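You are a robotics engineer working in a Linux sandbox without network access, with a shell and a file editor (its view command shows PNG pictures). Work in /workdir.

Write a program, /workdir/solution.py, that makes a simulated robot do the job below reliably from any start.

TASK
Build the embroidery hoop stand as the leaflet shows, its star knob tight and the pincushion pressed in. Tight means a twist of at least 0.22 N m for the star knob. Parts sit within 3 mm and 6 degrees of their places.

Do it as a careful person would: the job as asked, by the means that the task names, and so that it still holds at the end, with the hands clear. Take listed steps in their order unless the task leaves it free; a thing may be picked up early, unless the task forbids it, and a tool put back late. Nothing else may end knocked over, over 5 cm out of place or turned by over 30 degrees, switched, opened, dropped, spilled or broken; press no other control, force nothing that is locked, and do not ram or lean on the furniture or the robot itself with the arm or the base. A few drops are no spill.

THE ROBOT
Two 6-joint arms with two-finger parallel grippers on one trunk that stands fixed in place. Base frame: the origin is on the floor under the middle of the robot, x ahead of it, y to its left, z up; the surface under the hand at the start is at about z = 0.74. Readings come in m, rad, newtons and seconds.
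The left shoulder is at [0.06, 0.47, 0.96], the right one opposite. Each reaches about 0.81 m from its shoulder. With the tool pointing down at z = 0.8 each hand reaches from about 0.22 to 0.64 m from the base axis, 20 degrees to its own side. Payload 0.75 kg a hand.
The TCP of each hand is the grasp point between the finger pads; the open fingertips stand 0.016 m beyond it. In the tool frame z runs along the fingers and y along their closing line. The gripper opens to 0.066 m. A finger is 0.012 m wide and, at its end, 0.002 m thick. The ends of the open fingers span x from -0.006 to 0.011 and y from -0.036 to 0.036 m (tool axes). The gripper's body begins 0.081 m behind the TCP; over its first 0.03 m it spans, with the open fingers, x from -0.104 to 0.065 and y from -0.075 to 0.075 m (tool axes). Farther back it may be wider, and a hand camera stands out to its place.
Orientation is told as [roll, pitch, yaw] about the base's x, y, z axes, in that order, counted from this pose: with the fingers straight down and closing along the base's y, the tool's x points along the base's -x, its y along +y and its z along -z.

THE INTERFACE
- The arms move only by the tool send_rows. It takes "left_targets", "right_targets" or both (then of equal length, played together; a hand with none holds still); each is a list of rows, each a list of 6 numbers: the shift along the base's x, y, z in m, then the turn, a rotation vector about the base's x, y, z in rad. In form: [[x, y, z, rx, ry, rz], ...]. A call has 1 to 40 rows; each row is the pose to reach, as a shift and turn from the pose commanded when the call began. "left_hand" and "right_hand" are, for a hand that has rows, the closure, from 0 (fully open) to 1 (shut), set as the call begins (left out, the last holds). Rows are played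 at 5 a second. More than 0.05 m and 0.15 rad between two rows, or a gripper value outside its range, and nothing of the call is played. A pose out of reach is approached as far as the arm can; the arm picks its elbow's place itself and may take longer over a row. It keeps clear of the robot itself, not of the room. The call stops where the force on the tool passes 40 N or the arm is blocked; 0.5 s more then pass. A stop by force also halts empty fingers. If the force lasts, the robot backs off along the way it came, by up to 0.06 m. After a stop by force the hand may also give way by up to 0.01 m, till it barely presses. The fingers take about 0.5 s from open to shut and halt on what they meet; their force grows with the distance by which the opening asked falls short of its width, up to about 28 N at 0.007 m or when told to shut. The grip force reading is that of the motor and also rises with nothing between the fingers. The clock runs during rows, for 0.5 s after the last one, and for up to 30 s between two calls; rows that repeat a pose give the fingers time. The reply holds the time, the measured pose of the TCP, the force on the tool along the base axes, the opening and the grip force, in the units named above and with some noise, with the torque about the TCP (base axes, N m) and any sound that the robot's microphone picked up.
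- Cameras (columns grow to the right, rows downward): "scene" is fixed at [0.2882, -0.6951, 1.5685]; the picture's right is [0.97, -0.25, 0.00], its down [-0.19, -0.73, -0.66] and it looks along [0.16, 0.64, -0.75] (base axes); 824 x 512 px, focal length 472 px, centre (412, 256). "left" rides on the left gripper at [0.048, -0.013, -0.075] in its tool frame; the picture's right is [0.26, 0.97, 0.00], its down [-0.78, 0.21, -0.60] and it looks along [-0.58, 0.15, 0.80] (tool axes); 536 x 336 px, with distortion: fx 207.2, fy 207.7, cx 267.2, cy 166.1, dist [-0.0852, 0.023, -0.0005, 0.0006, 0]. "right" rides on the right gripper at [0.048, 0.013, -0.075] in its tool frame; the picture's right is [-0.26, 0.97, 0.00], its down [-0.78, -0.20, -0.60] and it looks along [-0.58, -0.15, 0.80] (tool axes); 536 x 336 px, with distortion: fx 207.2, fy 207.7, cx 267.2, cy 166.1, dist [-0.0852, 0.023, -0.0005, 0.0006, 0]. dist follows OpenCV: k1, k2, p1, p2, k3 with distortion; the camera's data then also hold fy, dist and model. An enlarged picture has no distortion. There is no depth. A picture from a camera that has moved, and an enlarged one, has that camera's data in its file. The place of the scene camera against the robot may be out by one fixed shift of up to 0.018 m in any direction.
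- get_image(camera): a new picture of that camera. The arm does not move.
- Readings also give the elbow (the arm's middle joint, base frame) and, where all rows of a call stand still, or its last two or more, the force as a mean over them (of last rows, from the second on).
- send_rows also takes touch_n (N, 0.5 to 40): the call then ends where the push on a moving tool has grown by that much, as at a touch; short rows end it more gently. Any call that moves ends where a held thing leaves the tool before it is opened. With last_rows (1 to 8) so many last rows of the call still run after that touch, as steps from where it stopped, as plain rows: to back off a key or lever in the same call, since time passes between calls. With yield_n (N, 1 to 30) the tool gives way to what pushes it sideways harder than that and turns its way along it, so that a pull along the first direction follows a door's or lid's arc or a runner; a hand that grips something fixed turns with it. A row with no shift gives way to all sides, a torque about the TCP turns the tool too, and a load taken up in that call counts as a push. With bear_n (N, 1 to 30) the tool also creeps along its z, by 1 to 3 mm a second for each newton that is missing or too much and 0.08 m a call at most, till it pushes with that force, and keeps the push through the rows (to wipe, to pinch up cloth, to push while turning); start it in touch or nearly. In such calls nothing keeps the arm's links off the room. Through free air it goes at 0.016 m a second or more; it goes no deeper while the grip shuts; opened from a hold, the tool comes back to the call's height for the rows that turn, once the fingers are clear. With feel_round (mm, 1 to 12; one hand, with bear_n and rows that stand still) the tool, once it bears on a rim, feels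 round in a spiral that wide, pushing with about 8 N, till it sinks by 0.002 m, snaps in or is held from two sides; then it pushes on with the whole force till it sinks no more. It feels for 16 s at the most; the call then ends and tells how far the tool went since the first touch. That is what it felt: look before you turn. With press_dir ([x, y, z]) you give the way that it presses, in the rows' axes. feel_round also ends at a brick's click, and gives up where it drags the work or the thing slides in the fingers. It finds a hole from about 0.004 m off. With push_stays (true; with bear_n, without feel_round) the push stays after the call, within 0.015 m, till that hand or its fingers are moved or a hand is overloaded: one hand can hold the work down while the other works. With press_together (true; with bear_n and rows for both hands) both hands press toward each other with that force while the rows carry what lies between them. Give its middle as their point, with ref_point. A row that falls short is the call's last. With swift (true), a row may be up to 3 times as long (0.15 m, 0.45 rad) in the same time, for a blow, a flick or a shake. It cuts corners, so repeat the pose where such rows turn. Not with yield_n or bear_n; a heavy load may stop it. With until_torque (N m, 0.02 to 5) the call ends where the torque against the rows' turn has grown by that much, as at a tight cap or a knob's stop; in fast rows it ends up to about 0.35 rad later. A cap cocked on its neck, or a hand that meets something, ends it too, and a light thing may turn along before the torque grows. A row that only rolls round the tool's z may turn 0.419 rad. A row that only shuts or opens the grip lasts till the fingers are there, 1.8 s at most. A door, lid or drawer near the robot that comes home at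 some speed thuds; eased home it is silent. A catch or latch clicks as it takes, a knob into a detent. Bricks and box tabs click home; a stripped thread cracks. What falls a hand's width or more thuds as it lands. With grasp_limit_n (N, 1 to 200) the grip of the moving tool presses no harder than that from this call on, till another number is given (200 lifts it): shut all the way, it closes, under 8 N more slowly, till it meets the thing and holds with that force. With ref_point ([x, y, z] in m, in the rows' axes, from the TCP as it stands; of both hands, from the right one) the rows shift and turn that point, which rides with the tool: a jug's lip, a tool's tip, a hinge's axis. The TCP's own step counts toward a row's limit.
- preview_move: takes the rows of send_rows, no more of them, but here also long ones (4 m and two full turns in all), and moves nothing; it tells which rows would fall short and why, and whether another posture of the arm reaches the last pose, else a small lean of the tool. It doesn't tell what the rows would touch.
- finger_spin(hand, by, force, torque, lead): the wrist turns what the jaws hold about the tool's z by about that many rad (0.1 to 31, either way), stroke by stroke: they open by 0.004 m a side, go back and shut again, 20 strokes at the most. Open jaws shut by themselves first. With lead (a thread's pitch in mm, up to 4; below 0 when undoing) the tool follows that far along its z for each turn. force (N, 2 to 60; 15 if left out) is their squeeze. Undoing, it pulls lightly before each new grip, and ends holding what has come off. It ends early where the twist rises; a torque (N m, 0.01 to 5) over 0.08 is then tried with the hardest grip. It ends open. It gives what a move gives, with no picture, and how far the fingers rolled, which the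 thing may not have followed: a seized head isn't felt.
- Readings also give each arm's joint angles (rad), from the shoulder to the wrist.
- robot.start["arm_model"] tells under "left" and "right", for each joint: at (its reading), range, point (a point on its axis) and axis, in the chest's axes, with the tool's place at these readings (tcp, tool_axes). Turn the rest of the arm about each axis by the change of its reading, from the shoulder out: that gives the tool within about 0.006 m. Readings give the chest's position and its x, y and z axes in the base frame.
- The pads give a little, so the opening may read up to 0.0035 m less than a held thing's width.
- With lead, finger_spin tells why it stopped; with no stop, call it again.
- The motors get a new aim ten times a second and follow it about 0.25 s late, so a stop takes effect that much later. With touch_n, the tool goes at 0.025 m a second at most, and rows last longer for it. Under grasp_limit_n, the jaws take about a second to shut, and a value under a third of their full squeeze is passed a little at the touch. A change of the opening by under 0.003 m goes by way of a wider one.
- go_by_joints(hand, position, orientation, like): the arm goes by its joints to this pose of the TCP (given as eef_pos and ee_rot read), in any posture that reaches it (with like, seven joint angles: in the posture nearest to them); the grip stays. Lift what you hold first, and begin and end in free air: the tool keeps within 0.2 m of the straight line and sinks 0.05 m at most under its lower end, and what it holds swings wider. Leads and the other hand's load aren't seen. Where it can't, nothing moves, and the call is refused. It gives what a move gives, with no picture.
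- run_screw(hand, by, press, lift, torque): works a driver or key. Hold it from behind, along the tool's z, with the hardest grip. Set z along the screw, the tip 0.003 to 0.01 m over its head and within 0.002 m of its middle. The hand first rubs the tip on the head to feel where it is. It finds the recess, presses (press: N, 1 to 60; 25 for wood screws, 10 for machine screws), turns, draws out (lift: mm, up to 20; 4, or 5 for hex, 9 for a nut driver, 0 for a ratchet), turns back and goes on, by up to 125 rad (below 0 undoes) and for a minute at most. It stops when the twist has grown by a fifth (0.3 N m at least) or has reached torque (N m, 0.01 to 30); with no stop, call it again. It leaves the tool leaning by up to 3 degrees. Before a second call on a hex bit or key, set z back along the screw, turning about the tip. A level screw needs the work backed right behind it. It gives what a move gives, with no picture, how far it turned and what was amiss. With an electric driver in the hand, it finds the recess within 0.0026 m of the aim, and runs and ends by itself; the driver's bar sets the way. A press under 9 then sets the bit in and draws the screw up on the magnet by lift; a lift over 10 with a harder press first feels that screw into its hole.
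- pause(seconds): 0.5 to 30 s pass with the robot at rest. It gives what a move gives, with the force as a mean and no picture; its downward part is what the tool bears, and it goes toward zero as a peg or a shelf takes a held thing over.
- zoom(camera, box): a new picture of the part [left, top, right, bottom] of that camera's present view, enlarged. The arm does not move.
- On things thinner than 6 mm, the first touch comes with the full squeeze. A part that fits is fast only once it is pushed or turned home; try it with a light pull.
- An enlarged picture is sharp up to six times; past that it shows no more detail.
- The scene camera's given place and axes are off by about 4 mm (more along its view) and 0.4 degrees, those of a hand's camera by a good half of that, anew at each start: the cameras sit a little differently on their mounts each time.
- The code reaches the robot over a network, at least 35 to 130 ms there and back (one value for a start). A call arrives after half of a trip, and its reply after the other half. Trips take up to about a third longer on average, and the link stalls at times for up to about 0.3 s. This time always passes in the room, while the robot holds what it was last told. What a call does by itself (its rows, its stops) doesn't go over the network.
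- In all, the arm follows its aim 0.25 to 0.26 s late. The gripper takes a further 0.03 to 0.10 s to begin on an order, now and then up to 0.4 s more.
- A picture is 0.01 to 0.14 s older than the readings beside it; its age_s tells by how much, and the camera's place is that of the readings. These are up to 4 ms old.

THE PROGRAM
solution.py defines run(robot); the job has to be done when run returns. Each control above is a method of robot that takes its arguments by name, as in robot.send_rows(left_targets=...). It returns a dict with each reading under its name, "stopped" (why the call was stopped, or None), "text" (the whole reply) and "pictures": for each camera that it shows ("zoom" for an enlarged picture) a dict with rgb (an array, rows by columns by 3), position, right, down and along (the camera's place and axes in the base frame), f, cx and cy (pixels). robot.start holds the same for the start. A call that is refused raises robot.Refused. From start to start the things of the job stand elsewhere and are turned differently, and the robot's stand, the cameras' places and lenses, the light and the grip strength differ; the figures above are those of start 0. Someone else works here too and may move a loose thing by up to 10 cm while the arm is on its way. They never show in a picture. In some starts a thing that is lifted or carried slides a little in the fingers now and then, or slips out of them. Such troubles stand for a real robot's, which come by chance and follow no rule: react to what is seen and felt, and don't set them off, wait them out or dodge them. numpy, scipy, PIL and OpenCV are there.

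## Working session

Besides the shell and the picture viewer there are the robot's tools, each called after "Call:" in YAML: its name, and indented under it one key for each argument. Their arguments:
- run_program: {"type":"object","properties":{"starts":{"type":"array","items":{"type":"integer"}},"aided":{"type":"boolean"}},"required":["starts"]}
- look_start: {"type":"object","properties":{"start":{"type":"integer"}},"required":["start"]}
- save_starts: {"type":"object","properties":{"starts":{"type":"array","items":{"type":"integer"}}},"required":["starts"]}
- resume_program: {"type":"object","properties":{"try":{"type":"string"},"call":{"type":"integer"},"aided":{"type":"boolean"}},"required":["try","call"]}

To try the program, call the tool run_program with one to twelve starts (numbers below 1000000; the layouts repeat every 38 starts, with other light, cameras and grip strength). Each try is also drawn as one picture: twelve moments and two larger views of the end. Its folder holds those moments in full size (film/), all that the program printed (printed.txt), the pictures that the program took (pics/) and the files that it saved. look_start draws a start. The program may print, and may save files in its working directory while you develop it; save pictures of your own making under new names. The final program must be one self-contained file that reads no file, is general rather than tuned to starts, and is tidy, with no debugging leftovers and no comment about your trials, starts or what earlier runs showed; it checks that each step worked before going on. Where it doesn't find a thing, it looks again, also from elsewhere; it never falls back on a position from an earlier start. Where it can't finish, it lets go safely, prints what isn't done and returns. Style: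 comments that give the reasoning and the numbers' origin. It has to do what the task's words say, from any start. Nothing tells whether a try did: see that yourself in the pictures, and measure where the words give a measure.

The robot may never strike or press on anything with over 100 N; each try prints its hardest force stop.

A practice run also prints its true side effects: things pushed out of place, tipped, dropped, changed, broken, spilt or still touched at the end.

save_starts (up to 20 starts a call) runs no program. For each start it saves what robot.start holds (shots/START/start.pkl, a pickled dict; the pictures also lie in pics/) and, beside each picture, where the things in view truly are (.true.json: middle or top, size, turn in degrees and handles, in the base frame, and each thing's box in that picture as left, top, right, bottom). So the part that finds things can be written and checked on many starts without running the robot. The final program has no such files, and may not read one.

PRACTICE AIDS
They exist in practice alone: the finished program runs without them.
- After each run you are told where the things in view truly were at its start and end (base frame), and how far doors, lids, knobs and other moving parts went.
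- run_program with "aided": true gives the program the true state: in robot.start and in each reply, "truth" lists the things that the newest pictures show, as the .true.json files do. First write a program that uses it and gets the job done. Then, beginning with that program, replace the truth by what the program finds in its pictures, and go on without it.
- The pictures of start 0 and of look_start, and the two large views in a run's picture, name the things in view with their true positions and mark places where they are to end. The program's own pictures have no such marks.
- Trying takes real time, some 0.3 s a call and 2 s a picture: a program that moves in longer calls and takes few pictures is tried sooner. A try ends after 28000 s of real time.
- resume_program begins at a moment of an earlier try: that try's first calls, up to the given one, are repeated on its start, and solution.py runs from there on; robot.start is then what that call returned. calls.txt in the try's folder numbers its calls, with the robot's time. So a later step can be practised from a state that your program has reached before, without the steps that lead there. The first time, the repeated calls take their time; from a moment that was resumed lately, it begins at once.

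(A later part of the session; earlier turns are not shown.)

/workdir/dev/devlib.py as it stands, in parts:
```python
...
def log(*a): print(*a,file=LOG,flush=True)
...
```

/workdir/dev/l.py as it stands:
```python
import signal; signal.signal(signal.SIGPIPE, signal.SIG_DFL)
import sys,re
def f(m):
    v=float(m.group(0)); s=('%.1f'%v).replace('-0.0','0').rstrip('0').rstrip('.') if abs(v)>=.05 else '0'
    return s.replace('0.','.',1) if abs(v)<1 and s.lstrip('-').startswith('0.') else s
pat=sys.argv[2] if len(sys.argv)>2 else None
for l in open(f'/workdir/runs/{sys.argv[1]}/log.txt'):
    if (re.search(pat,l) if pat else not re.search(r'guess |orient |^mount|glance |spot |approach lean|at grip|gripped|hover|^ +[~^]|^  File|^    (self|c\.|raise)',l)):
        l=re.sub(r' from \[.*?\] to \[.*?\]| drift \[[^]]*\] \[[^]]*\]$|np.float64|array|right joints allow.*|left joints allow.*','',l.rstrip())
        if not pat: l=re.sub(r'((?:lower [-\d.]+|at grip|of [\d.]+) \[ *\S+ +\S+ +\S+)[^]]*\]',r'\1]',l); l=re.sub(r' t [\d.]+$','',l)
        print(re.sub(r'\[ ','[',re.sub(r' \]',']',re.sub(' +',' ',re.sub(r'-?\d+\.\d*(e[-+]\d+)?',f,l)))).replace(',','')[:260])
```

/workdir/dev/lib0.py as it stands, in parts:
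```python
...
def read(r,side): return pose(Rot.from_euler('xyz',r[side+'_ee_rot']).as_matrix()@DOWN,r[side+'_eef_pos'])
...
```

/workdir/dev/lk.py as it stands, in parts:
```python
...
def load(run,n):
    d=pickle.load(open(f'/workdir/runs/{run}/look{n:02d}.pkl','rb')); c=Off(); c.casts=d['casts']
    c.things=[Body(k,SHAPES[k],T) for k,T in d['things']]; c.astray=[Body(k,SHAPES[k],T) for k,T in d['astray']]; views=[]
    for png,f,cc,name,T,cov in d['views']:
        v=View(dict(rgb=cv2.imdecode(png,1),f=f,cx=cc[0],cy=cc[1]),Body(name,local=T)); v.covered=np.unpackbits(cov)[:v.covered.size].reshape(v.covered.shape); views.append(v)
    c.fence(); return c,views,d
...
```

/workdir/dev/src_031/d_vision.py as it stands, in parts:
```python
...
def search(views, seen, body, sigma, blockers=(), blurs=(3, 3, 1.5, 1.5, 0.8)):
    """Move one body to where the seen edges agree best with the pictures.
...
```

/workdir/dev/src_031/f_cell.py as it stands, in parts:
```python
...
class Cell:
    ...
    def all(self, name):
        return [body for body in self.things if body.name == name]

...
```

View /workdir/pics/b.png

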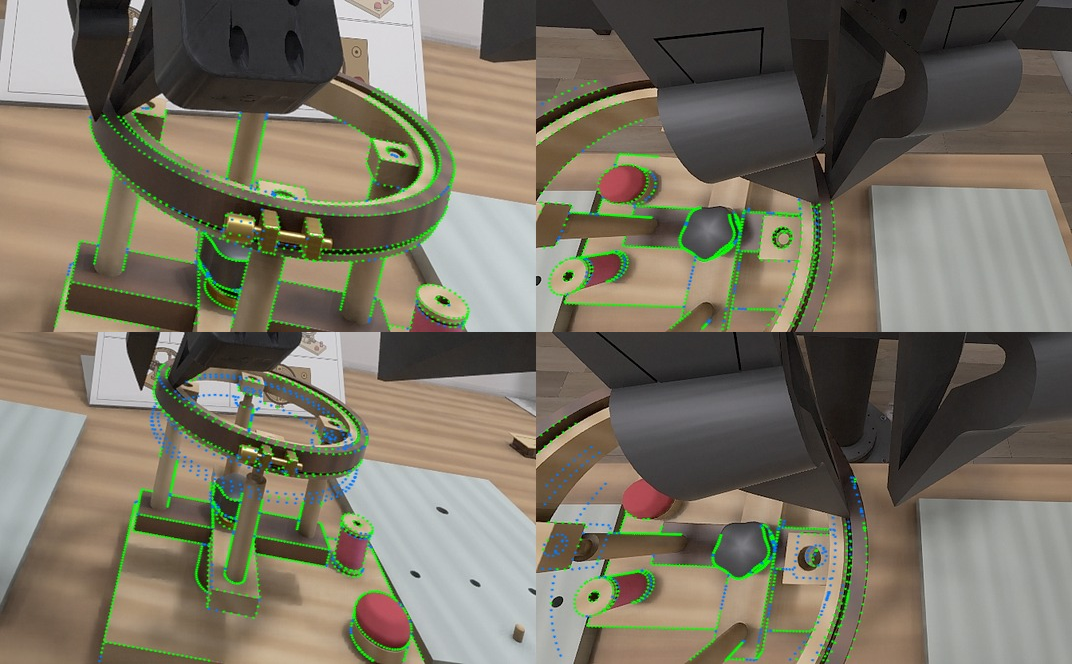

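View /workdir/pics/a.png

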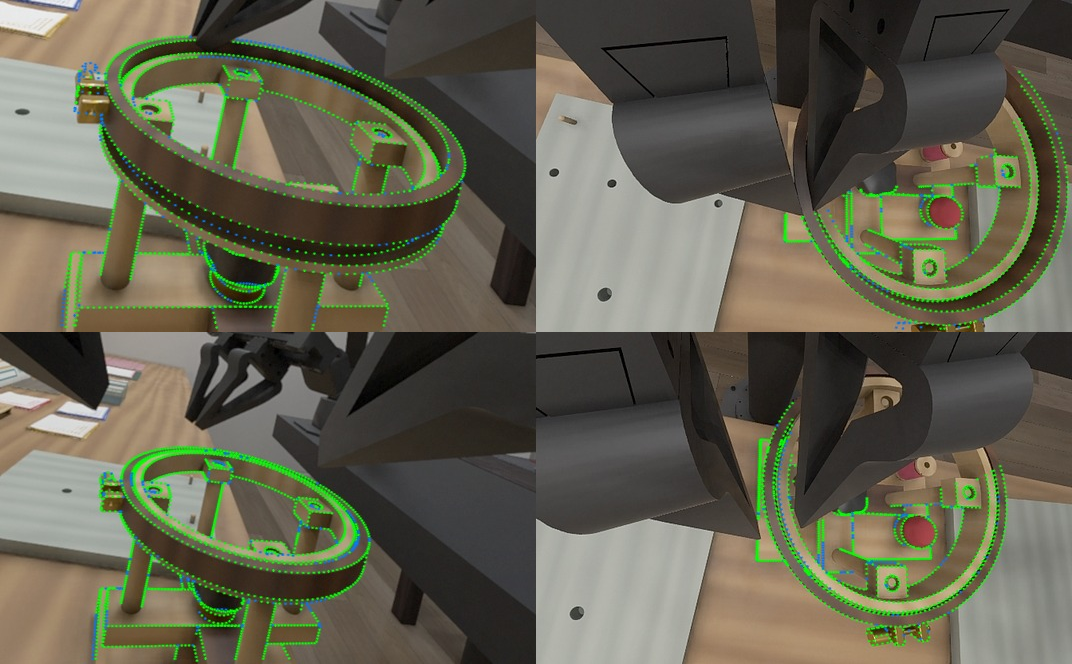

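```bash
cd /workdir; cat > dev/t.py <<'E'
import glob,re
for f in sorted(glob.glob('/workdir/runs/0[23]*/log.txt')):
    L=open(f).read().split('\n'); 
    for i,l in enumerate(L):
        if 'carry outer hoop' in l and 'gates' in l:
            out=[f.split('/')[3],re.search(r'(left|right) tilt \d+',l).group()]
            for m in L[i+1:]:
                if '==' in m: break
                n=lambda s:' '.join('%.1f'%float(x) for x in re.findall(r'-?\d+\.\d*(?:e[-+]\d+)?',s))
                if 'gripped' in m: out.append('dz '+n(m.split('[')[1]).split()[2])
                if re.search('peck|wriggle|sink',m): out.append(m.split()[0][0]+n(m.split('[')[1].split(']')[0]).split()[2])
                if 'watch' in m and len(out)>3: a=n(m.split('[')[1].split(']')[0]).split(); out.append('W'*('WIDE' in m)+'[%s]'%' '.join(a[:3]+a[5:]))
            if len(out)>3: print(*out)
E
python dev/t.py; python dev/l.py 031_start121 . | grep -v "orient\|guess" | tail -22 | cut -c1-200
```

```text
020_start4 right tilt 0 dz 2.5 p7.6 [-0.6 -0.9 7.5 0.1] [-0.4 -0.6 0.1 0.2]
021_start14 right tilt 20 dz 0.7 p10.9 [-0.4 -1.3 11.1 0.2] W[-0.1 0.1 0.1 -0.1]
021_start7 right tilt 10 dz -0.7 p11.3 [0.1 -0.8 11.3 0.0] W[0.1 -0.6 0.1 -4.4]
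023_start0 right tilt 20 dz 1.2 p11.8 w6.2 [-0.8 -1.3 5.5 -2.4] W[-0.2 -0.7 0.0 0.2]
023_start17 right tilt 20 dz 1.4 p7.7 [-0.9 -0.6 7.4 0.2] W[-0.8 -0.1 0.1 0.6]
023_start6 right tilt 30 dz 1.4 p10.4 [-0.8 -1.0 11.2 -0.2] W[-0.5 -0.9 -0.1 -0.4]
024_start10 right tilt 0 dz 0.6 p5.9 [-0.5 -0.1 5.8 0.5] W[-0.9 -0.2 0.3 -0.7]
024_start14 right tilt 20 dz -0.7 p6.5 [-0.9 -0.7 6.0 0.0] W[4.0 -3.2 16.9 -1.3] W[3.5 -2.2 16.2 -1.3] W[-0.0 -2.1 16.4 -2.7]
024_start15 right tilt 20 dz 1.5 p11.5 [-0.1 0.8 10.8 -0.0] W[-0.2 1.0 0.1 0.0]
024_start4 right tilt 0 dz 2.9 p8.4 [-0.9 -0.3 8.4 0.1] W[-1.0 -0.4 0.1 0.1]
024_start8 right tilt 30 dz 0.9 p8.1 [-0.8 -1.0 7.7 -0.3] W[0.6 -0.3 0.0 -0.2]
024_start9 right tilt 0 dz 0.8 p6.5 [-0.4 0.2 7.1 -0.0] W[-0.3 0.0 0.1 0.0]
025_start54 right tilt 10 dz 0.6 p13.3 w6.0 [-1.0 -0.5 6.3 0.1] W[-0.1 -0.1 0.1 -0.1]
026_start44 right tilt 30 dz 0.8 p10.0 [-0.2 -0.4 9.0 0.1] W[-0.9 -0.3 -0.1 -0.3]
026_start48 right tilt 0 dz -0.1 p8.8 [0.1 0.8 8.9 1.5] W[0.1 0.6 0.1 -1.5]
031_start116 right tilt 20 dz 2.3 p12.2 w2.6 [-0.8 0.9 2.8 0.1] W[1.3 0.3 13.2 0.8] W[1.1 0.8 13.7 0.9]
031_start38 right tilt 20 dz 2.2 p7.9 [0.7 -0.1 6.7 1.2] W[0.6 0.2 0.0 -0.4]
031_start42 right tilt 0 dz 1.3 p10.7 [-0.3 -0.3 9.9 -0.0] W[-0.5 -0.2 0.2 -0.2]
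031_start46 right tilt 30 dz -0.1 p8.9 [-0.7 -0.6 8.3 -0.2] W[-0.5 -0.8 0.1 5.3]
031_start47 right tilt 0 dz 1.8 p10.6 [-0.9 0.3 10.4 0.2] W[-0.9 0.1 0.0 0.1]
031_start79 right tilt 0 dz 1.7 p11.4 [-0.2 0.1 11.3 0.1] W[-0.4 0.1 0.1 0.0]
031_start95 right tilt 10 dz 1.2 p9.0 [-1.1 -0.4 8.5 0.4] W[-1.1 -0.4 0.0 0.5]
calibrated left {0: 7} rms [.7 1.6 1.1 .1 .2 .2]
calibrated right {0: 8} rms [.7 .7 .8 .1 .1 .1]
calibrated left {0: 8} rms [.3 .3 .3 .1 0 .1]
calibrated right {0: 8} rms [.5 .4 .4 .1 .1 .1]
calibrated left {0: 8} rms [.3 .3 .3 .1 0 .1]
calibrated right {0: 8} rms [.4 .4 .4 .1 .1 .1]
brink [276 -10] views 23 missing [] t 72.5 04:37:50
STOCK
 LOOK 1 truth [([.3 -.2 .8] 30)] base diff [([-20.2 -4.2  1.9])]
 look_for knob [.3 -.2 .8] .1 5 (([312.1 -207.3  754.3]) (.7) (28.2))
v1stock taken 04:38:48 rss 106
slide [-.1 0 0 0 0 0] cost 8.1 reach [.6 .7] ['dark arm']
== drag .5 left tilt 20 call 61 t 137.3
v2 glance base [76.6 147.2 76.6 147.2] drift [0 -.2 -.3 .1 -.1 0] moved [0 .5 0 0 0 0]
 approach lean .1 after 0
 at grip [.5 -1.5 3.6 -.2 -.1 -.1] open 40
 gripped 17.5 of 18 [1.1 -1 3.6 -.1 -.2 -.1] t 155.2
 dragged [11.8 8.9 0 0 0 1.4] [4.2 .4 .2]
 dragged [-3 -.5 0 0 0 1.2] [2.7 -3.3 1.4]
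v3 glance base [76.5 125.2 76.5 125.2] drift [-.3 .1 -.7 .2 -.1 -.1] moved [.7 -.6 0 0 0 .5]
GAVE UP Lost('no hand gets at the dark arm') ['spool']
END 174.1 calls 76 pics 34 cpu 52 04:39:32 mem 507
```

View /workdir/runs/031_start121/film.png

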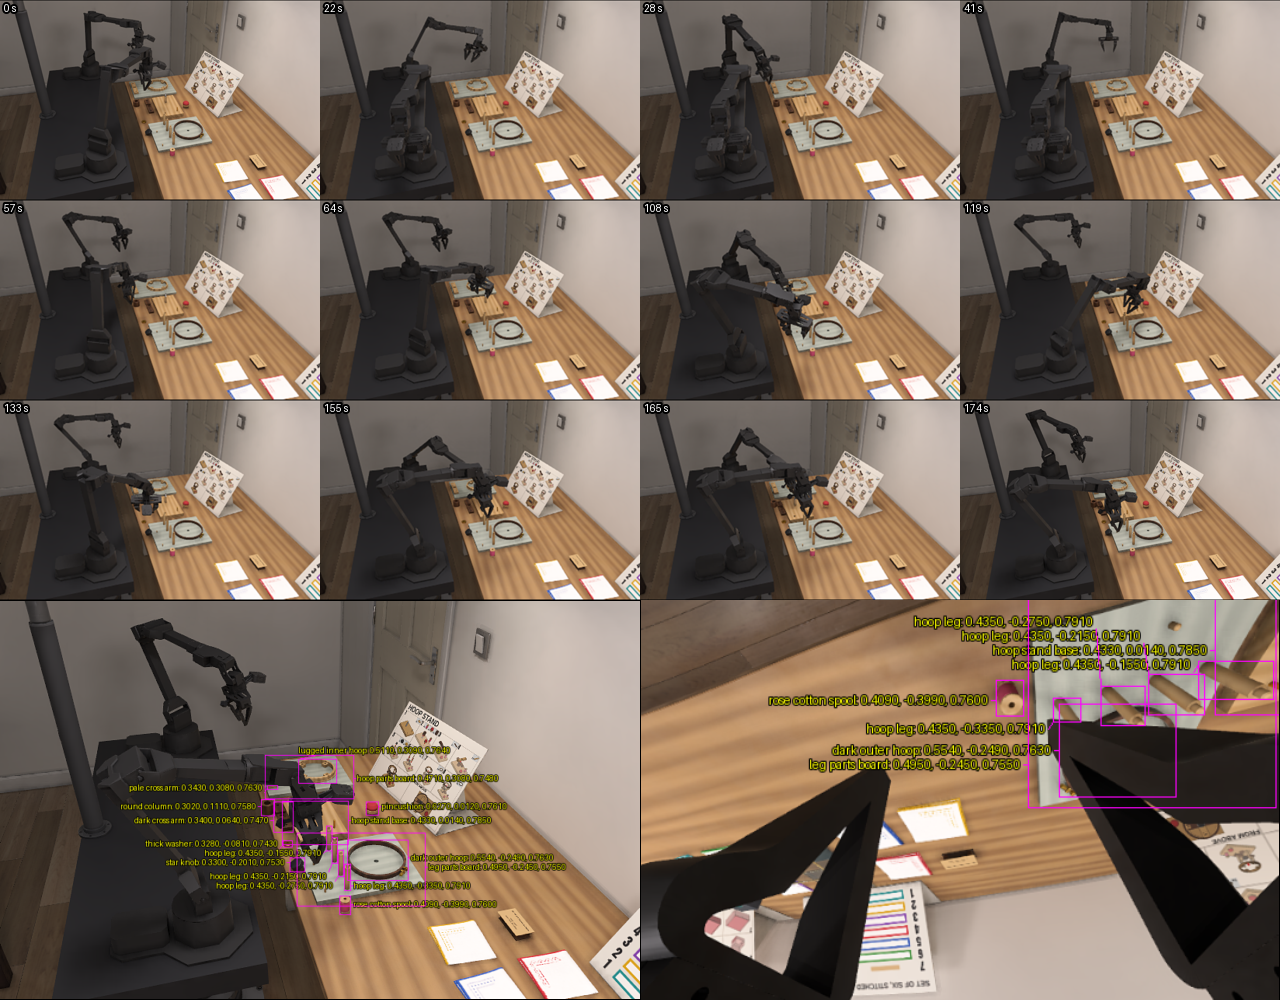

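```bash
cd /workdir; cat src/h_find.py
```

```text
# ---------------------------------------------------------------- finding things

AREA = grid(np.linspace(0.22, 0.76, 12), np.linspace(-0.6, 0.6, 25), [TABLE_Z + 0.02])  # what the hands can reach
# The kit, the easiest to find first.
KIT = ["board", "board", "base", "outer hoop", "inner hoop", "pincushion", "spool", "dark arm", "knob", "column",
       "leg", "leg", "leg", "leg", "pale arm", "washer"]
# Views of the work area for each hand: x, y towards its own side, bearing towards the
# middle, tilt, distance. They work every joint, so that the arm's errors can be told apart.
SURVEY = [(0.39, 0.27, -25, -30, 0.32), (0.49, 0.06, -85, -15, 0.28), (0.36, 0.12, -15, 15, 0.30),
          (0.32, 0.17, 10, 10, 0.31), (0.31, 0.21, 45, 15, 0.34), (0.52, 0.04, 40, 20, 0.33),
          (0.45, 0.42, 100, 0, 0.31), (0.48, 0.48, 100, 5, 0.30)]
# A guess's merit: chance agreement mostly stays under the first, a thing in plain view gets over the last.
DOUBTFUL, LIKELY, SURE = 0.42, 0.53, 0.64


class Finder(Cell):
    """Finds the kit on the table, and finds things again that have moved."""

    def __init__(self, robot):
        super().__init__(robot)
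        self.casts, self.brink, self.holes = {}, None, []

    def tiles(self, points):
        """The points in enlarged pictures from the fixed camera, at about 1.6 pixels a millimetre."""
        for hand in self.hands:
            self.unblock_scene(hand, points)
        lens = self.robot.start["pictures"]["scene"]
        whole = self.keep(View(lens, self.scene))
        uv, depth = whole.project(points)
        uv, views = uv[whole.holds(uv)], []
        span = whole.size / np.clip(1600 * np.median(depth) / lens["f"], 1, 6)
        corners = grid(*[np.linspace(0, room, 30) for room in whole.size - span])
        framed = ((uv > corners[:, None] + 4) & (uv < corners[:, None] + span - 4)).all(2)
        while framed.sum(1).max() > 3:
            best = framed.sum(1).argmax()
            framed, box = framed[:, ~framed[best]], [int(v) for v in (*corners[best], *(corners[best] + span))]
            views.append(self.keep(View(self.robot.zoom(camera="scene", box=box)["pictures"]["zoom"], self.scene)))
        return views

    def overview(self):
        """The work area from the fixed camera. An arm may hide some of it however it folds, so fold it two ways."""
        views = self.tiles(AREA)
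        unseen = AREA[~np.any([view.holds(view.project(AREA)[0]) for view in views] + [AREA[:, 0] < 0.3], 0)]
        return views + self.tiles(unseen) if len(unseen) > 6 else views

    def sighting(self, hand, T):
        self.travel(hand, T, **hand.jaws(OPEN))
        return self.snap(hand.camera), hand.q

    def survey(self, hand):
        """Views of the work area by one hand, each with the joints' readings."""
        side = np.sign(hand.shoulder[1])
        tools = [hand.viewing(np.array([x, side * y, TABLE_Z]), -side * bearing * DEG, tilt * DEG, distance)
                 for x, y, bearing, tilt, distance in SURVEY]
        sightings = [self.sighting(hand, tool) for tool in tools]
        self.retire(hand)
        self.seat_camera(hand, [view for view, _ in sightings])
        for view, q in sightings:
            hand.stand_at(q)
            self.keep(view)
        hand.note(hand.reply)
        return sightings

    def seat_camera(self, hand, views):
        """Find how the hand's camera sits on its mount, from the fingertips in its pictures."""
        search(views[:3], hand.tips, hand.camera, spread(2.5, 0.2), hand.pieces, (2, 1, 0.5))
        fit = Fit(views, hand.tips, {hand.camera: spread(2.5, 0.1)}, hand.pieces, (1.5, 0.8, 0.5), {hand.camera: hand.told_mount})
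        #D log('mount', twist_between(hand.told_mount, hand.camera.local) / spread(1, 1), np.array(fit.support(*hand.tips)))

    def orient(self, hand, view, q, least=0.45, surprise=6.0):
        """Find where a kept picture was taken from by the known things in it, and learn the arm's errors from that."""
        marks, stance, doubt = self.standing(), view.camera.parent, hand.uncertainty(q)
        stance.local = expected = hand.truly(q, hand.errors)
        search([view], marks, stance, doubt, marks, (12, 6, 6, 3, 3, 1.5))
        fit = Fit([view], marks, {stance: 3 * doubt}, marks)
        share, visible = fit.support(*marks)
        #D log('   orient', hand.name, '%.2f %d' % (share, visible), twist_between(expected, stance.T) / spread(1, 1), doubt / spread(1, 1))
        good = share > least and visible > 40 and (np.abs(twist_between(expected, stance.T)) < surprise * doubt).all()
        if good:
            hand.learn(q, stance.T, fit.covariance(stance))
        return good

    def calibrate(self, hand, sightings):
        """Learn an arm's errors from its survey. Gives the views that agree on them."""

        def agreeing(first):
            """Clear matches are taken first; what they teach narrows the search in the other pictures."""
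            hand.errors, hand.doubt, views = np.zeros(22), np.eye(22), []
            for least in (0.65, 0.45):
                views += [view for view, q in sightings[first:] + sightings[:first]
                          if view not in views and self.orient(hand, view, q, least, 3.2)]
            return views

        counts = {}
        for first in (0, 3, 6, 1, 4):  # one false match early on misleads the rest: then begin elsewhere
            views = agreeing(first)
            counts[first] = len(views)
            if len(views) >= len(sightings) - 1:
                break
        else:
            views = agreeing(max(counts, key=counts.get))
        #D log('calibrated', hand.name, counts, 'rms', np.sqrt(np.mean([(twist_between(hand.truly(q, hand.errors), v.camera.parent.T) / spread(1, 1)) ** 2 for v, q in sightings if v in views], 0)))
        hand.note(hand.reply)
        return views

    def freedom(self, body, shift=3):
        """The spread of a loose thing's pose: one that lies flat can only slide."""
        yaw = shift * MM / body.shape.radius / DEG
        return lying(shift, yaw) if tilt_of(body.T) < 0.5 * DEG else spread(shift, yaw)

    def settle(self, body):
        """Lay a thing that is within 2.5 mm of lying flat exactly on what is under it, or into its hole."""
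        x, y, z = body.T[:3, 3]
        tenon = TENONS.get(body.name, 0) * MM
        floor = TABLE_Z + max([0] + [SLABS[slab.name] * MM - tenon for slab in self.standing(body)
                                     if slab.name in SLABS and slab.distance([(x, y, TABLE_Z + 8 * MM)])[0] < 0])
        if body.name in SLABS or max(abs(z - floor) - tenon / 4, tilt_of(body.T) * body.shape.radius) < 2.5 * MM:
            body.local = upright((x, y, floor), yaw_of(body.T))

    def examine(self, body, views, evidence, sigma=None):
        """Fit a guess to the eight best views. Gives its merit, from its edges and its paint."""
        worth = [view.holds(view.project(body.points)[0]).mean() * view.f / length(view.eye - body.centre)
                 for view in views]
        views = [views[i] for i in np.argsort(worth)[-8:] if worth[i] > 0]
        doubt = spread(2.5, 2.5 * MM / body.shape.radius / DEG) if sigma is None else sigma
        seen = [body] + [Body(part.name, part.shape, inverse(self.astray[0].T) @ part.T, body) for part in self.astray[1:]]
        blockers = self.things + seen
        search(views, seen, body, self.freedom(body) if sigma is None else sigma, blockers, (4, 2.5, 1.5, 0.8))
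        if body.name in ("inner hoop", "outer hoop", "knob"):
            Fit(views, seen, {body: doubt}, blockers, (2.5, 1.5))
            evidence.spin(body)
        share, visible = Fit(views, seen, {body: doubt}, blockers, (2.5, 1.5, 1, 0.6)).support(*seen)
        paint = evidence.painted(body.shape, body.T[:3, :3], body.T[:3, 3])[0]
        #D log('      guess', body.name, '%.3f %.2f %d paint %.2f' % (getattr(body, 'merit', 0), share, visible, paint), body.centre / MM, 'tilt %.0f' % (tilt_of(body.T) / DEG))
        return self.has_room(body) * (share * visible / (visible + 14) * min(paint / 0.2, 1) + 0.2 * paint)

    def has_room(self, body):
        """Whether a guess lies outside the known things, and short of the leaflet with its look-alikes."""
        core = carry(body.T, body.shape.sketch[2][0, :32])
        if body.name in SLABS:  # its height may not be known yet
            return all(length((body.centre - other.centre)[:2]) > 0.14 for other in self.standing() if other.name in SLABS)
        return all((other.distance(core) < -1.5 * MM).mean() < 0.2 for other in self.standing() if other.name not in SLABS) \
            and all(easel.distance(core).max() > -10 * MM for easel in self.no_go)

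    def homes(self, name):
        """The poses that are made for the named thing."""
        return [board.T @ pose(at=np.array([k * x, k * y, SLABS["board"] - TENONS[name]]) * MM)
                for board in self.all("board") for k in (1, -1) for x, y in HOMES.get(name, ())]

    def recognise(self, name, views, evidence, sigma=None):
        """The named thing at the best of the evidence's guesses, if the pictures bear it out."""
        guesses = evidence.guesses(name, 6 if name in (*SLABS, "knob") else 3)
        if name not in SLABS:  # the cells tell a small thing's place better than its lean
            at = guesses[0].centre * [1, 1, 0]
            at[2] = evidence.floor[evidence.index(at) // evidence.size[2]]
            guesses.append(Body(name, SHAPES[name], pose(swing(guesses[0].T[:3, 2], EZ) @ guesses[0].T[:3, :3], at)))
        if STEEPEST.get(name) == 180:  # and which way up it is least of all
            flip = pose(turn(EX * np.pi), 2 * SHAPES[name].sketch[2][0, :32].mean(0) * EZ)
            guesses += [Body(name, body.shape, body.T @ flip) for body in guesses[:2]]
        guesses += [Body(name, SHAPES[name], T) for T in self.homes(name)
                    if evidence.painted(SHAPES[name], T[:3, :3], T[:3, 3])[0] > 0.15
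                    and all(length(T[:3, 3] - body.T[:3, 3]) > 10 * MM for body in self.all(name))]
        guesses += [Body(name, body.shape, body.T) for body in self.astray[:1]]

        def merit(body):
            body.merit = self.examine(body, views, evidence, sigma)
            return body.merit

        best = max(guesses, key=merit)
        if name == "board":  # slid along a side, or turned crosswise into a corner, it still fits with two sides
            best = max([best] + [Body(name, best.shape, best.T @ upright(at * MM, at[:2].all() * np.pi / 2))
                                 for at in grid([-26, 0, 26], [-26, 0, 26], [0])], key=merit)
        if name not in SLABS and (best.merit < SURE or self.astray):
            best = max([best] + evidence.guesses(name, 4, perched=True), key=merit)
        return best if best.merit > DOUBTFUL else None

    def adjust(self, views, reaches=(2.5, 1.2, 0.6)):
        """Fit all loose things and all cameras to each other."""
        things = self.standing()
        free = {view.camera.parent or view.camera: spread(3, 0.4) for view in views}
        free |= {body: self.freedom(body) for body in things if body.parent is None}
        return Fit(views, things, free, things, reaches)

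    def find_slabs(self, tiles):
        """The boards and the base, whose known sizes also tell the fixed camera's true height."""
        eye = self.scene.T[:3, 3]

        def lowered(body, height):
            """Where the body would look the same if it lay at this height."""
            sight = body.T[:3, 3] - eye
            return upright((eye + sight * (height - eye[2]) / sight[2]) * [1, 1, 0] + TABLE_Z * EZ, yaw_of(body.T))

        evidence = Evidence(tiles, self.casts, AREA.min(0), AREA.max(0), cell=5 * MM)
        for name in KIT[:3]:
            body = self.recognise(name, tiles, evidence, spread(10, 0.5, 2))
            if body and body.merit > LIKELY:
                self.things.append(body)
                evidence.explain(Body(name, body.shape, lowered(body, TABLE_Z)))
        if not self.things:
            raise Lost("the kit is not in the fixed camera's view")
        #D log('slabs', *['%s %.2f %s' % (b.name, b.merit, (b.T[:3, 3] / MM).round()) for b in self.things])
        table = np.median([body.T[2, 3] for body in self.things])
        self.scene.local = shifted(self.scene.T, (TABLE_Z - table) * EZ)
        for body in self.things:
            body.local = lowered(body, table)
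            search(tiles, [body], body, lying(4, 1), self.things, (4, 2.5, 1.5))
        self.adjust(tiles, (3, 1.5, 0.8))

    def gather(self, views, low, high, cell=3 * MM):
        """The evidence of the views for anything that is not yet known."""
        short_of_easel = np.clip(self.no_go[0].points[:, 0].min() + 30 * MM, low[0] + 0.05, high[0])
        evidence = Evidence(views, self.casts, low, np.r_[short_of_easel, high[1:]], cell)
        for body in self.standing():
            evidence.explain(body)
        return evidence

    def find_parts(self, views):
        """Look for all that is not yet known for sure, and for the table's edge."""
        self.things = [body for body in self.things if body.merit > SURE]
        evidence = self.gather(views, AREA.min(0), AREA.max(0))
        self.brink = evidence.brink()
        for name in self.missing():
            body = self.recognise(name, views, evidence)
            if body:
                self.settle(body)
                self.things.append(body)
                evidence.explain(body)

    def missing(self):
        return [name for i, name in enumerate(KIT) if KIT[:i].count(name) >= len(self.all(name))]

    def fence(self):
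        """Keep the hands off the leaflet's easel, which leans back by 36 degrees just beyond the boards."""
        foot = max(body.points[:, 0].max() for body in self.things if body.name in SLABS) / MM + 25
        corners = [(foot + x, y, z) for x, z in ((0, 0), (195, 270), (400, 0)) for y in (-600, 600)]
        self.no_go = [Body("easel", Shape(50).hull(corners, "black").done(), pose(at=TABLE_Z * EZ))]

    def mark_leg_board(self):
        """The board in which the legs stand also has two pegs, on the same side."""
        feet = np.array([leg.T[:3, 3] for leg in self.all("leg")])
        homes = np.c_[HOMES["leg"], [SLABS["board"] - TENONS["leg"]] * 4] * MM

        def misfit(board, yaw):
            return np.median(length(carry(board.T @ upright(0, yaw), homes)[:, None] - feet).min(1))

        board, yaw = min(itertools.product(self.all("board"), (0, np.pi)), key=lambda guess: misfit(*guess))
        board.local = board.T @ upright(0, yaw)
        self.things += [Body("peg", SHAPES["peg"], pose(at=np.r_[at, 0] * MM), board) for at in PEGS]
        self.holes = [(board, home / MM) for home in homes]

    def take_stock(self):
        tiles = self.overview()
        self.find_slabs(tiles)
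        self.fence()
        surveys = {hand: self.survey(hand) for hand in self.hands}

        def aligned():
            return tiles + [view for hand in self.hands for view in self.calibrate(hand, surveys[hand])]

        # The things tell where the cameras were, and the cameras where the things are: go to and fro.
        views = aligned()
        self.adjust(views)
        for _ in range(2):
            self.find_parts(views)
            self.adjust(views)
            views = aligned()
        #D report(self, views)
        for body in list(self.things):
            self.settle(body)
            if body.merit < SURE or tilt_of(body.T) > 15 * DEG:
                self.things.remove(body)
                self.things.append(self.locate(body.name, body.centre))
        for name in self.missing():
            self.things.append(self.locate(name))
        self.fence()
        self.mark_leg_board()

    def look_round(self, centre, radius):
        """Views of a part of the table from several sides, by the empty hands and the fixed camera."""
        points = centre + grid([-radius, 0, radius], [-radius, 0, radius], [0])
        views, ways = [], [unit(self.scene.T[:3, 3] - centre)]
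        for hand in sorted(self.hands, key=lambda hand: -length(hand.shoulder - centre)):
            tools = np.array([hand.viewing(centre, bearing * DEG, tilt * DEG, np.clip(2 * radius, 0.25, 0.33))
                              for bearing in range(0, 360, 20) for tilt in (-20, 0, 15, 30)])
            cost = hand.strain(tools) + np.where(self.clearance(tools, gripper_skin(66), self.standing()) > 15 * MM, 0, np.inf)
            sides = unit((tools @ hand.camera.local)[:, :3, 3] - centre)
            nearer = length(hand.shoulder - centre) <= length(self.other(hand).shoulder - centre)
            for _ in range(5 - len(ways) if nearer or self.other(hand).held else 1):
                if hand.held is None and cost.min() < np.inf:
                    best = np.argmin(0.1 * cost + (sides @ np.array(ways).T).max(1))
                    ways.append(sides[best])
                    cost[sides @ sides[best] > 0.98] = np.inf
                    wide, q = self.sighting(hand, tools[best])
                    if self.orient(hand, self.keep(wide), q):
                        views.append(self.keep(self.snap(hand.camera, points)))
                        views[-1].camera = wide.camera
            self.unblock_scene(hand, points)
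        return views + [self.keep(self.snap(self.scene, points))]

    def look_for(self, name, place, radius):
        """Look for a thing within the radius, on the table and on whatever stands there."""
        around = np.vstack([body.points for body in self.standing()])
        top = around[length(around[:, :2] - place[:2]) < radius, 2].max(initial=TABLE_Z) + 0.02
        centre = np.r_[place[:2], np.clip(place[2], TABLE_Z + 0.02, top)]
        views = self.look_round(centre, radius)
        #D keep_look(self, name, views, centre, radius, top)
        evidence = self.gather(views, centre - radius, np.r_[centre[:2] + radius, top + 0.02], min(radius / 25, 3 * MM))
        body = self.recognise(name, views, evidence)
        #D log('  look_for', name, centre, radius, len(views), body and (body.centre / MM, body.merit, tilt_of(body.T) / DEG)); show(Fit(views, [body] * bool(body), {}, self.things, (0.6,)), views, '')
        return body

    def locate(self, name, near=None):
        """Look for a thing where it was, then round about (it may be moved by 0.1 m), then all over the table."""
        close, finds = SHAPES[name].radius + 30 * MM, []
        looks = [(place, 0.2) for place in grid([0.36, 0.6], [-0.13, -0.42, 0.15, 0.42], [TABLE_Z])]
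        if near is not None:
            looks.sort(key=lambda look: length(look[0] - near))
            looks = [(near, close), (near * [1, 1, 0], close + 0.12)] + looks
        for place, radius in looks:
            body = self.look_for(name, place, radius)
            if body and (radius > close or length(body.centre - place) > 25 * MM):
                body = self.look_for(name, body.centre, close)
            finds += [body] if body else []
            # A thing that shows poorly is only taken if the other looks turn up nothing better.
            if body and body.merit > LIKELY:
                break
        if not finds:
            raise Lost(f"the {name} is nowhere to be seen")
        body = max(finds, key=lambda find: find.merit)
        self.settle(body)
        return body

    def find_again(self, body):
        self.astray, before = self.family(body), body.centre
        self.things = [other for other in self.things if other not in self.astray]
        try:
            found = self.locate(body.name, before)
        finally:
            self.things, self.astray = self.things + self.astray, []
        carrier, body.parent, body.local = body.parent, None, found.T
        if length(body.centre - before) < 4 * MM:  # it was there all along, and only shows poorly
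            body.plain *= 0.85
            body.attach(carrier)
```

```bash
cd /workdir; for s in 38 42 47 79 95; do echo "## $s"; python dev/l.py 031_start$s "== square|eased|END" | cut -c1-100 | tr '\n' ';'; echo; done; grep "guess base" runs/031_start46/log.txt | tail -40 | sort -k4 -n -r | head -4;  grep "guess base" runs/031_start116/log.txt | tail -80 | sort -k4 -n -r | head -4; python dev/l.py 031_start79 "watch WIDE|== " | tail -22 | cut -c1-150; grep -n "plain" src/b_shape.py src/d_vision.py
```

```text
## 38
== square [-1.4 -2.9] .8 left tilt 10 call 460 t 860.3; eased [-5.8 8.5 0] -.1;== square [-.9 -1.8] .9 left tilt 10 call 473 t 891; eased [-3.7 5 0] -.3;== square [-.1 -.7] .8 left tilt 10 call 484 t 908.6;END 1179.2 calls 628 pics 179 cpu 101 05:04:59 mem 537;
## 42
== square [-1.4 -3.3] .9 right tilt 10 call 442 t 804.6; eased [6.6 4.7 1.2] -.2;== square [-.2 -1.7] .9 right tilt 10 call 453 t 823.8;END 1073.7 calls 591 pics 168 cpu 97 05:03:48 mem 508;
## 47
== square [-1.7 -3.1] .9 right tilt 10 call 460 t 875.7; eased [-5.8 -4.7 -.6] -.1;== square [-.8 -2] .9 right tilt 10 call 471 t 894.1; eased [-1.5 0 0] -.2;== square [-.1 -.9] .9 right tilt 10 call 482 t 912.4;END 1216.1 calls 633 pics 179 cpu 97 05:06:55 mem 544;
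## 79
== square [-2 -3.4] .8 left tilt 10 call 455 t 854.6; eased [.1 .3 .4] -.2;== square [-.8 -1.6] .9 left tilt 10 call 468 t 881.7;END 1197.5 calls 629 pics 181 cpu 109 05:07:24 mem 510;
## 95
== square [-2.6 -3.9] .9 right tilt 10 call 454 t 841.7; eased [-1.1 -1.9 -1.3] -.2;== square [-1.9 -2.8] .9 left tilt 10 call 467 t 870.4; eased [-4.7 4.9 -.3] -.3;== square [-1 -1.8] .9 right tilt 10 call 480 t 898.8; eased [-4.5 -4.9 .2] -.3;== square [-.2 -.5] .9 right tilt 10 call 493 t 929.3;END 1203.2 calls 637 pics 179 cpu 104 05:06:33 mem 532;
      guess base 0.000 0.59 46 paint 0.03 [429.87 118.64 785.59] tilt 0
      guess base 0.000 0.58 270 paint 0.09 [430.96 114.55 783.55] tilt 0
      guess base 0.000 0.45 601 paint 0.45 [430.56 118.47 786.62] tilt 1
      guess base 0.000 0.45 1367 paint 0.38 [428.98 118.51 786.87] tilt 0
      guess base 0.000 0.53 440 paint 0.25 [450.57 -98.04 786.9 ] tilt 0
      guess base 0.000 0.42 542 paint 0.24 [450.87 -98.17 786.98] tilt 0
      guess base 0.000 0.39 1502 paint 0.30 [450.76 -98.   786.64] tilt 0
      guess base 0.061 0.33 2581 paint 0.39 [450.71 -97.59 785.87] tilt 0
v53 watch WIDE off [.5 -.3 0 -.7 -.7 0] sup [.5 .7 .7 .8] slid .4
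== square [-2 -3.4] .8 left tilt 10 call 455 t 854.6
v55 watch WIDE off [-.5 .2 .4 1.3 .4 0] sup [.7 .7 .7 .8] slid .6
== square [-.8 -1.6] .9 left tilt 10 call 468 t 881.7
== carry leg cost 1 right tilt 30 gates call 468 t 881.7
v57 watch WIDE off [-3.1 1.1 43 -.1 -.5 0] sup [.7 .6 .7 .8] slid .2
v60 watch WIDE off [.2 .2 -.1 .1 0 0] sup [.7 .7 .7 .7] slid .3
== carry leg cost .8 right tilt 20 gates call 493 t 930.9
v62 watch WIDE off [-1.8 1.9 42 -.7 -.4 0] sup [.6 .6 .7 .8] slid .1
v65 watch WIDE off [-.1 -.4 -.7 -.2 0 0] sup [.7 .5 .8 .7] slid .5
== carry leg cost .1 right tilt 10 gates call 515 t 974.5
v67 watch WIDE off [-3.4 1.1 40.9 1 .1 0] sup [.7 .6 .8 .7] slid .2
v70 watch WIDE off [.1 .5 .2 .1 0 0] sup [.8 .7 .8 .7] slid .3
== carry leg cost 0 right tilt 0 gates call 539 t 1019.3
v72 watch WIDE off [-.7 1.2 44.2 0 -1.2 0] sup [.6 .7 .7 .7] slid .5
v75 watch WIDE off [-.2 -.8 -.2 .6 -.8 0] sup [.3 .7 .7 .7] slid .4
== carry inner hoop cost .2 left tilt 0 gates call 565 t 1073.4
v77 watch WIDE off [-.7 .8 22.2 .2 .3 1.3] sup [.8 .7 .7 .6] slid 0 LOW leg 34/51
v83 watch WIDE off [-.4 .5 -.4 0 -.3 0] sup [.8 .7 .7 .7] slid .2
== carry outer hoop cost .4 right tilt 0 gates call 600 t 1136.5
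v85 watch WIDE off [-3.4 -.2 27.5 -.2 .4 .2] sup [.8 .8 .7 .7] slid .2
v88 watch WIDE off [-.4 .1 .1 .3 0 0] sup [.7 .7 .8 .7] slid .2
src/b_shape.py:189:        self.plain = 0.56  # true matches bear out 0.6 to 0.8 of the edges, false ones up to 0.5
```

```bash
cd /workdir; cat > dev/t.py <<'E'
import pickle,re,sys
for s in sys.argv[2:]:
    d=f'/workdir/runs/{sys.argv[1]}_start{s}/'; t0=float(re.search(r'== square.* t ([\d.]+)',open(d+'log.txt').read()).group(1))
    f=open(d+'dump.pkl','rb'); out=[]; last=None
    while True:
        try: a=pickle.load(f)
        except EOFError: break
        if a[0]=='truth' and a[2]>t0-3:
            y={n:yaw for n,c,yaw,t in a[3]}
            if all(k in y for k in('star knob','hoop stand base','pale cross arm','dark cross arm')):
                b=y['hoop stand base']; v=(int((y['star knob']-b)%360),int((y['dark cross arm']-b+45)%90-45),int((y['pale cross arm']-b+45)%90-45))
                if v!=last: out.append('%d:%s'%(a[2],v)); last=v
    print(s,*out)
E
python dev/t.py 031 38 42 47 79 95
```

```text
38 860:(213, -2, -4) 891:(214, 0, -2) 908:(215, 0, -1) 943:(215, 0, 0) 949:(215, 1, 0) 990:(215, 2, 0) 996:(215, 1, 0) 1031:(215, 0, 0)
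42 804:(99, -2, -4) 823:(101, -1, -2) 865:(101, 0, -2) 892:(101, -2, -2) 898:(101, -3, -2) 923:(101, -2, -2) 930:(101, -1, -2)
47 875:(359, -2, -3) 894:(0, -1, -2) 912:(1, 0, 0) 996:(1, -1, 0) 1002:(1, 0, 0) 1050:(1, 1, 0)
79 854:(302, -2, -4) 881:(304, -1, -2) 924:(304, 0, -2) 1067:(304, -2, -2) 1073:(304, -1, -2) 1132:(304, -2, -2)
95 841:(156, -3, -4) 870:(157, -2, -3) 898:(157, -1, -2) 929:(158, 0, 0) 1049:(158, 1, 0)
```

```bash
cd /workdir; for s in 38 42 46 47 79 95 116; do echo -n "$s: "; python dev/l.py 031_start$s "twist q6|== tighten" | awk '/tighten/{printf "| "; next}{printf "%s ", $5}' | rev | cut -c1-150 | rev; echo; done; python dev/l.py 031_start42 "twist q6|== tighten" | tail -12 | cut -c1-120
```

```text
38: 
42: 
46: 
47: 
79: 
95: 
116: 
 twist q6 2551 tq 23 F [2.8 3.1 9.8] [.1 0 20.8] w 36.7 t 759.2
 twist q6 2703 tq 24 F [-6 -6.4 7.3] [.1 -.1 20.8] w 36.7 t 760.2
 twist q6 2741 tq 24 F [-6.4 -6.8 8.1] [.1 0 20.8] w 36.7 t 760.9
== tighten .1 right height .2 call 421 t 765.4
 twist q6 -2553 tq 23 F [8.4 7.8 11] [.2 -.2 23.6] w 36.5 t 784.7
 twist q6 -2407 tq 24 F [8.2 7.3 11.3] [.2 -.3 23.5] w 36.5 t 785.7
 twist q6 -2257 tq 29 F [.8 .3 8.4] [.1 -.2 23.4] w 36.5 t 786.7
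 twist q6 -2105 tq 34 F [1.5 -.1 9] [.1 -.2 23.3] w 36.5 t 787.6
 twist q6 -1958 tq 33 F [3.8 2.4 8.8] [.1 -.4 23.3] w 36.5 t 788.6
 twist q6 -1808 tq 36 F [2.2 2.8 10.8] [.1 -.4 23.2] w 36.5 t 789.6
 twist q6 -1658 tq 41 F [3.6 1.1 8.9] [.1 -.4 23.2] w 36.5 t 790.5
 twist q6 -1517 tq 48 F [1.8 .4 9.4] [0 -.4 23.2] w 36.5 t 791.5bash: rev: command not found
bash: rev: command not found
bash: rev: command not found
bash: rev: command not found
bash: rev: command not found
bash: rev: command not found
bash: rev: command not found
bash: rev: command not found
bash: rev: command not found
bash: rev: command not found
bash: rev: command not found
bash: rev: command not found
bash: rev: command not found
bash: rev: command not found
```

```bash
cd /workdir; cat > dev/tq.py <<'E'
import re,sys,numpy as np
for s in sys.argv[2:]:
    out=[];v=[]
    for l in open(f'/workdir/runs/{sys.argv[1]}_start{s}/log.txt'):
        if '== tighten' in l: out.append('|')
        m=re.search(r'twist q6 \S+ tq (-?\d+)',l)
        if m: out.append(m.group(1)); v.append(int(m.group(1)))
    if v: print(s,'n',len(v),'median',np.median(v),'first half %.1f sd %.1f:'%(np.mean(v[:len(v)//2]),np.std(v[:len(v)//2])),*out[-24:])
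E
python dev/tq.py 031 38 42 46 47 79 95 116
```

```text
38 n 85 median 14.0 first half 14.2 sd 2.3: 12 16 17 | 15 18 13 18 15 15 18 22 23 16 23 27 30 32 35 15 15 | 42 46
42 n 90 median 15.0 first half 14.5 sd 3.0: 16 | 15 15 15 13 20 12 12 13 16 21 23 24 24 | 23 24 29 34 33 36 41 48
46 n 89 median 15.0 first half 14.3 sd 2.9: 14 13 20 17 13 18 15 15 9 16 18 21 | 22 28 22 33 30 33 42 41 33 49 49
47 n 85 median 16.0 first half 14.9 sd 2.5: 16 12 12 19 14 | 17 13 18 17 17 19 17 18 13 19 20 | 20 32 32 19 49 54
79 n 87 median 12.0 first half 11.9 sd 3.0: 11 7 | 14 10 16 13 17 13 17 18 16 17 21 22 25 | 29 31 35 22 36 42 50
95 n 86 median 15.0 first half 14.8 sd 2.1: 12 16 | 14 12 16 17 15 14 15 19 21 24 28 27 26 | 27 34 36 36 40 45 56
116 n 83 median 14.0 first half 13.9 sd 2.2: 14 12 14 11 13 | 15 14 13 14 11 17 14 18 20 28 31 34 27 36 | 38 44 53
```

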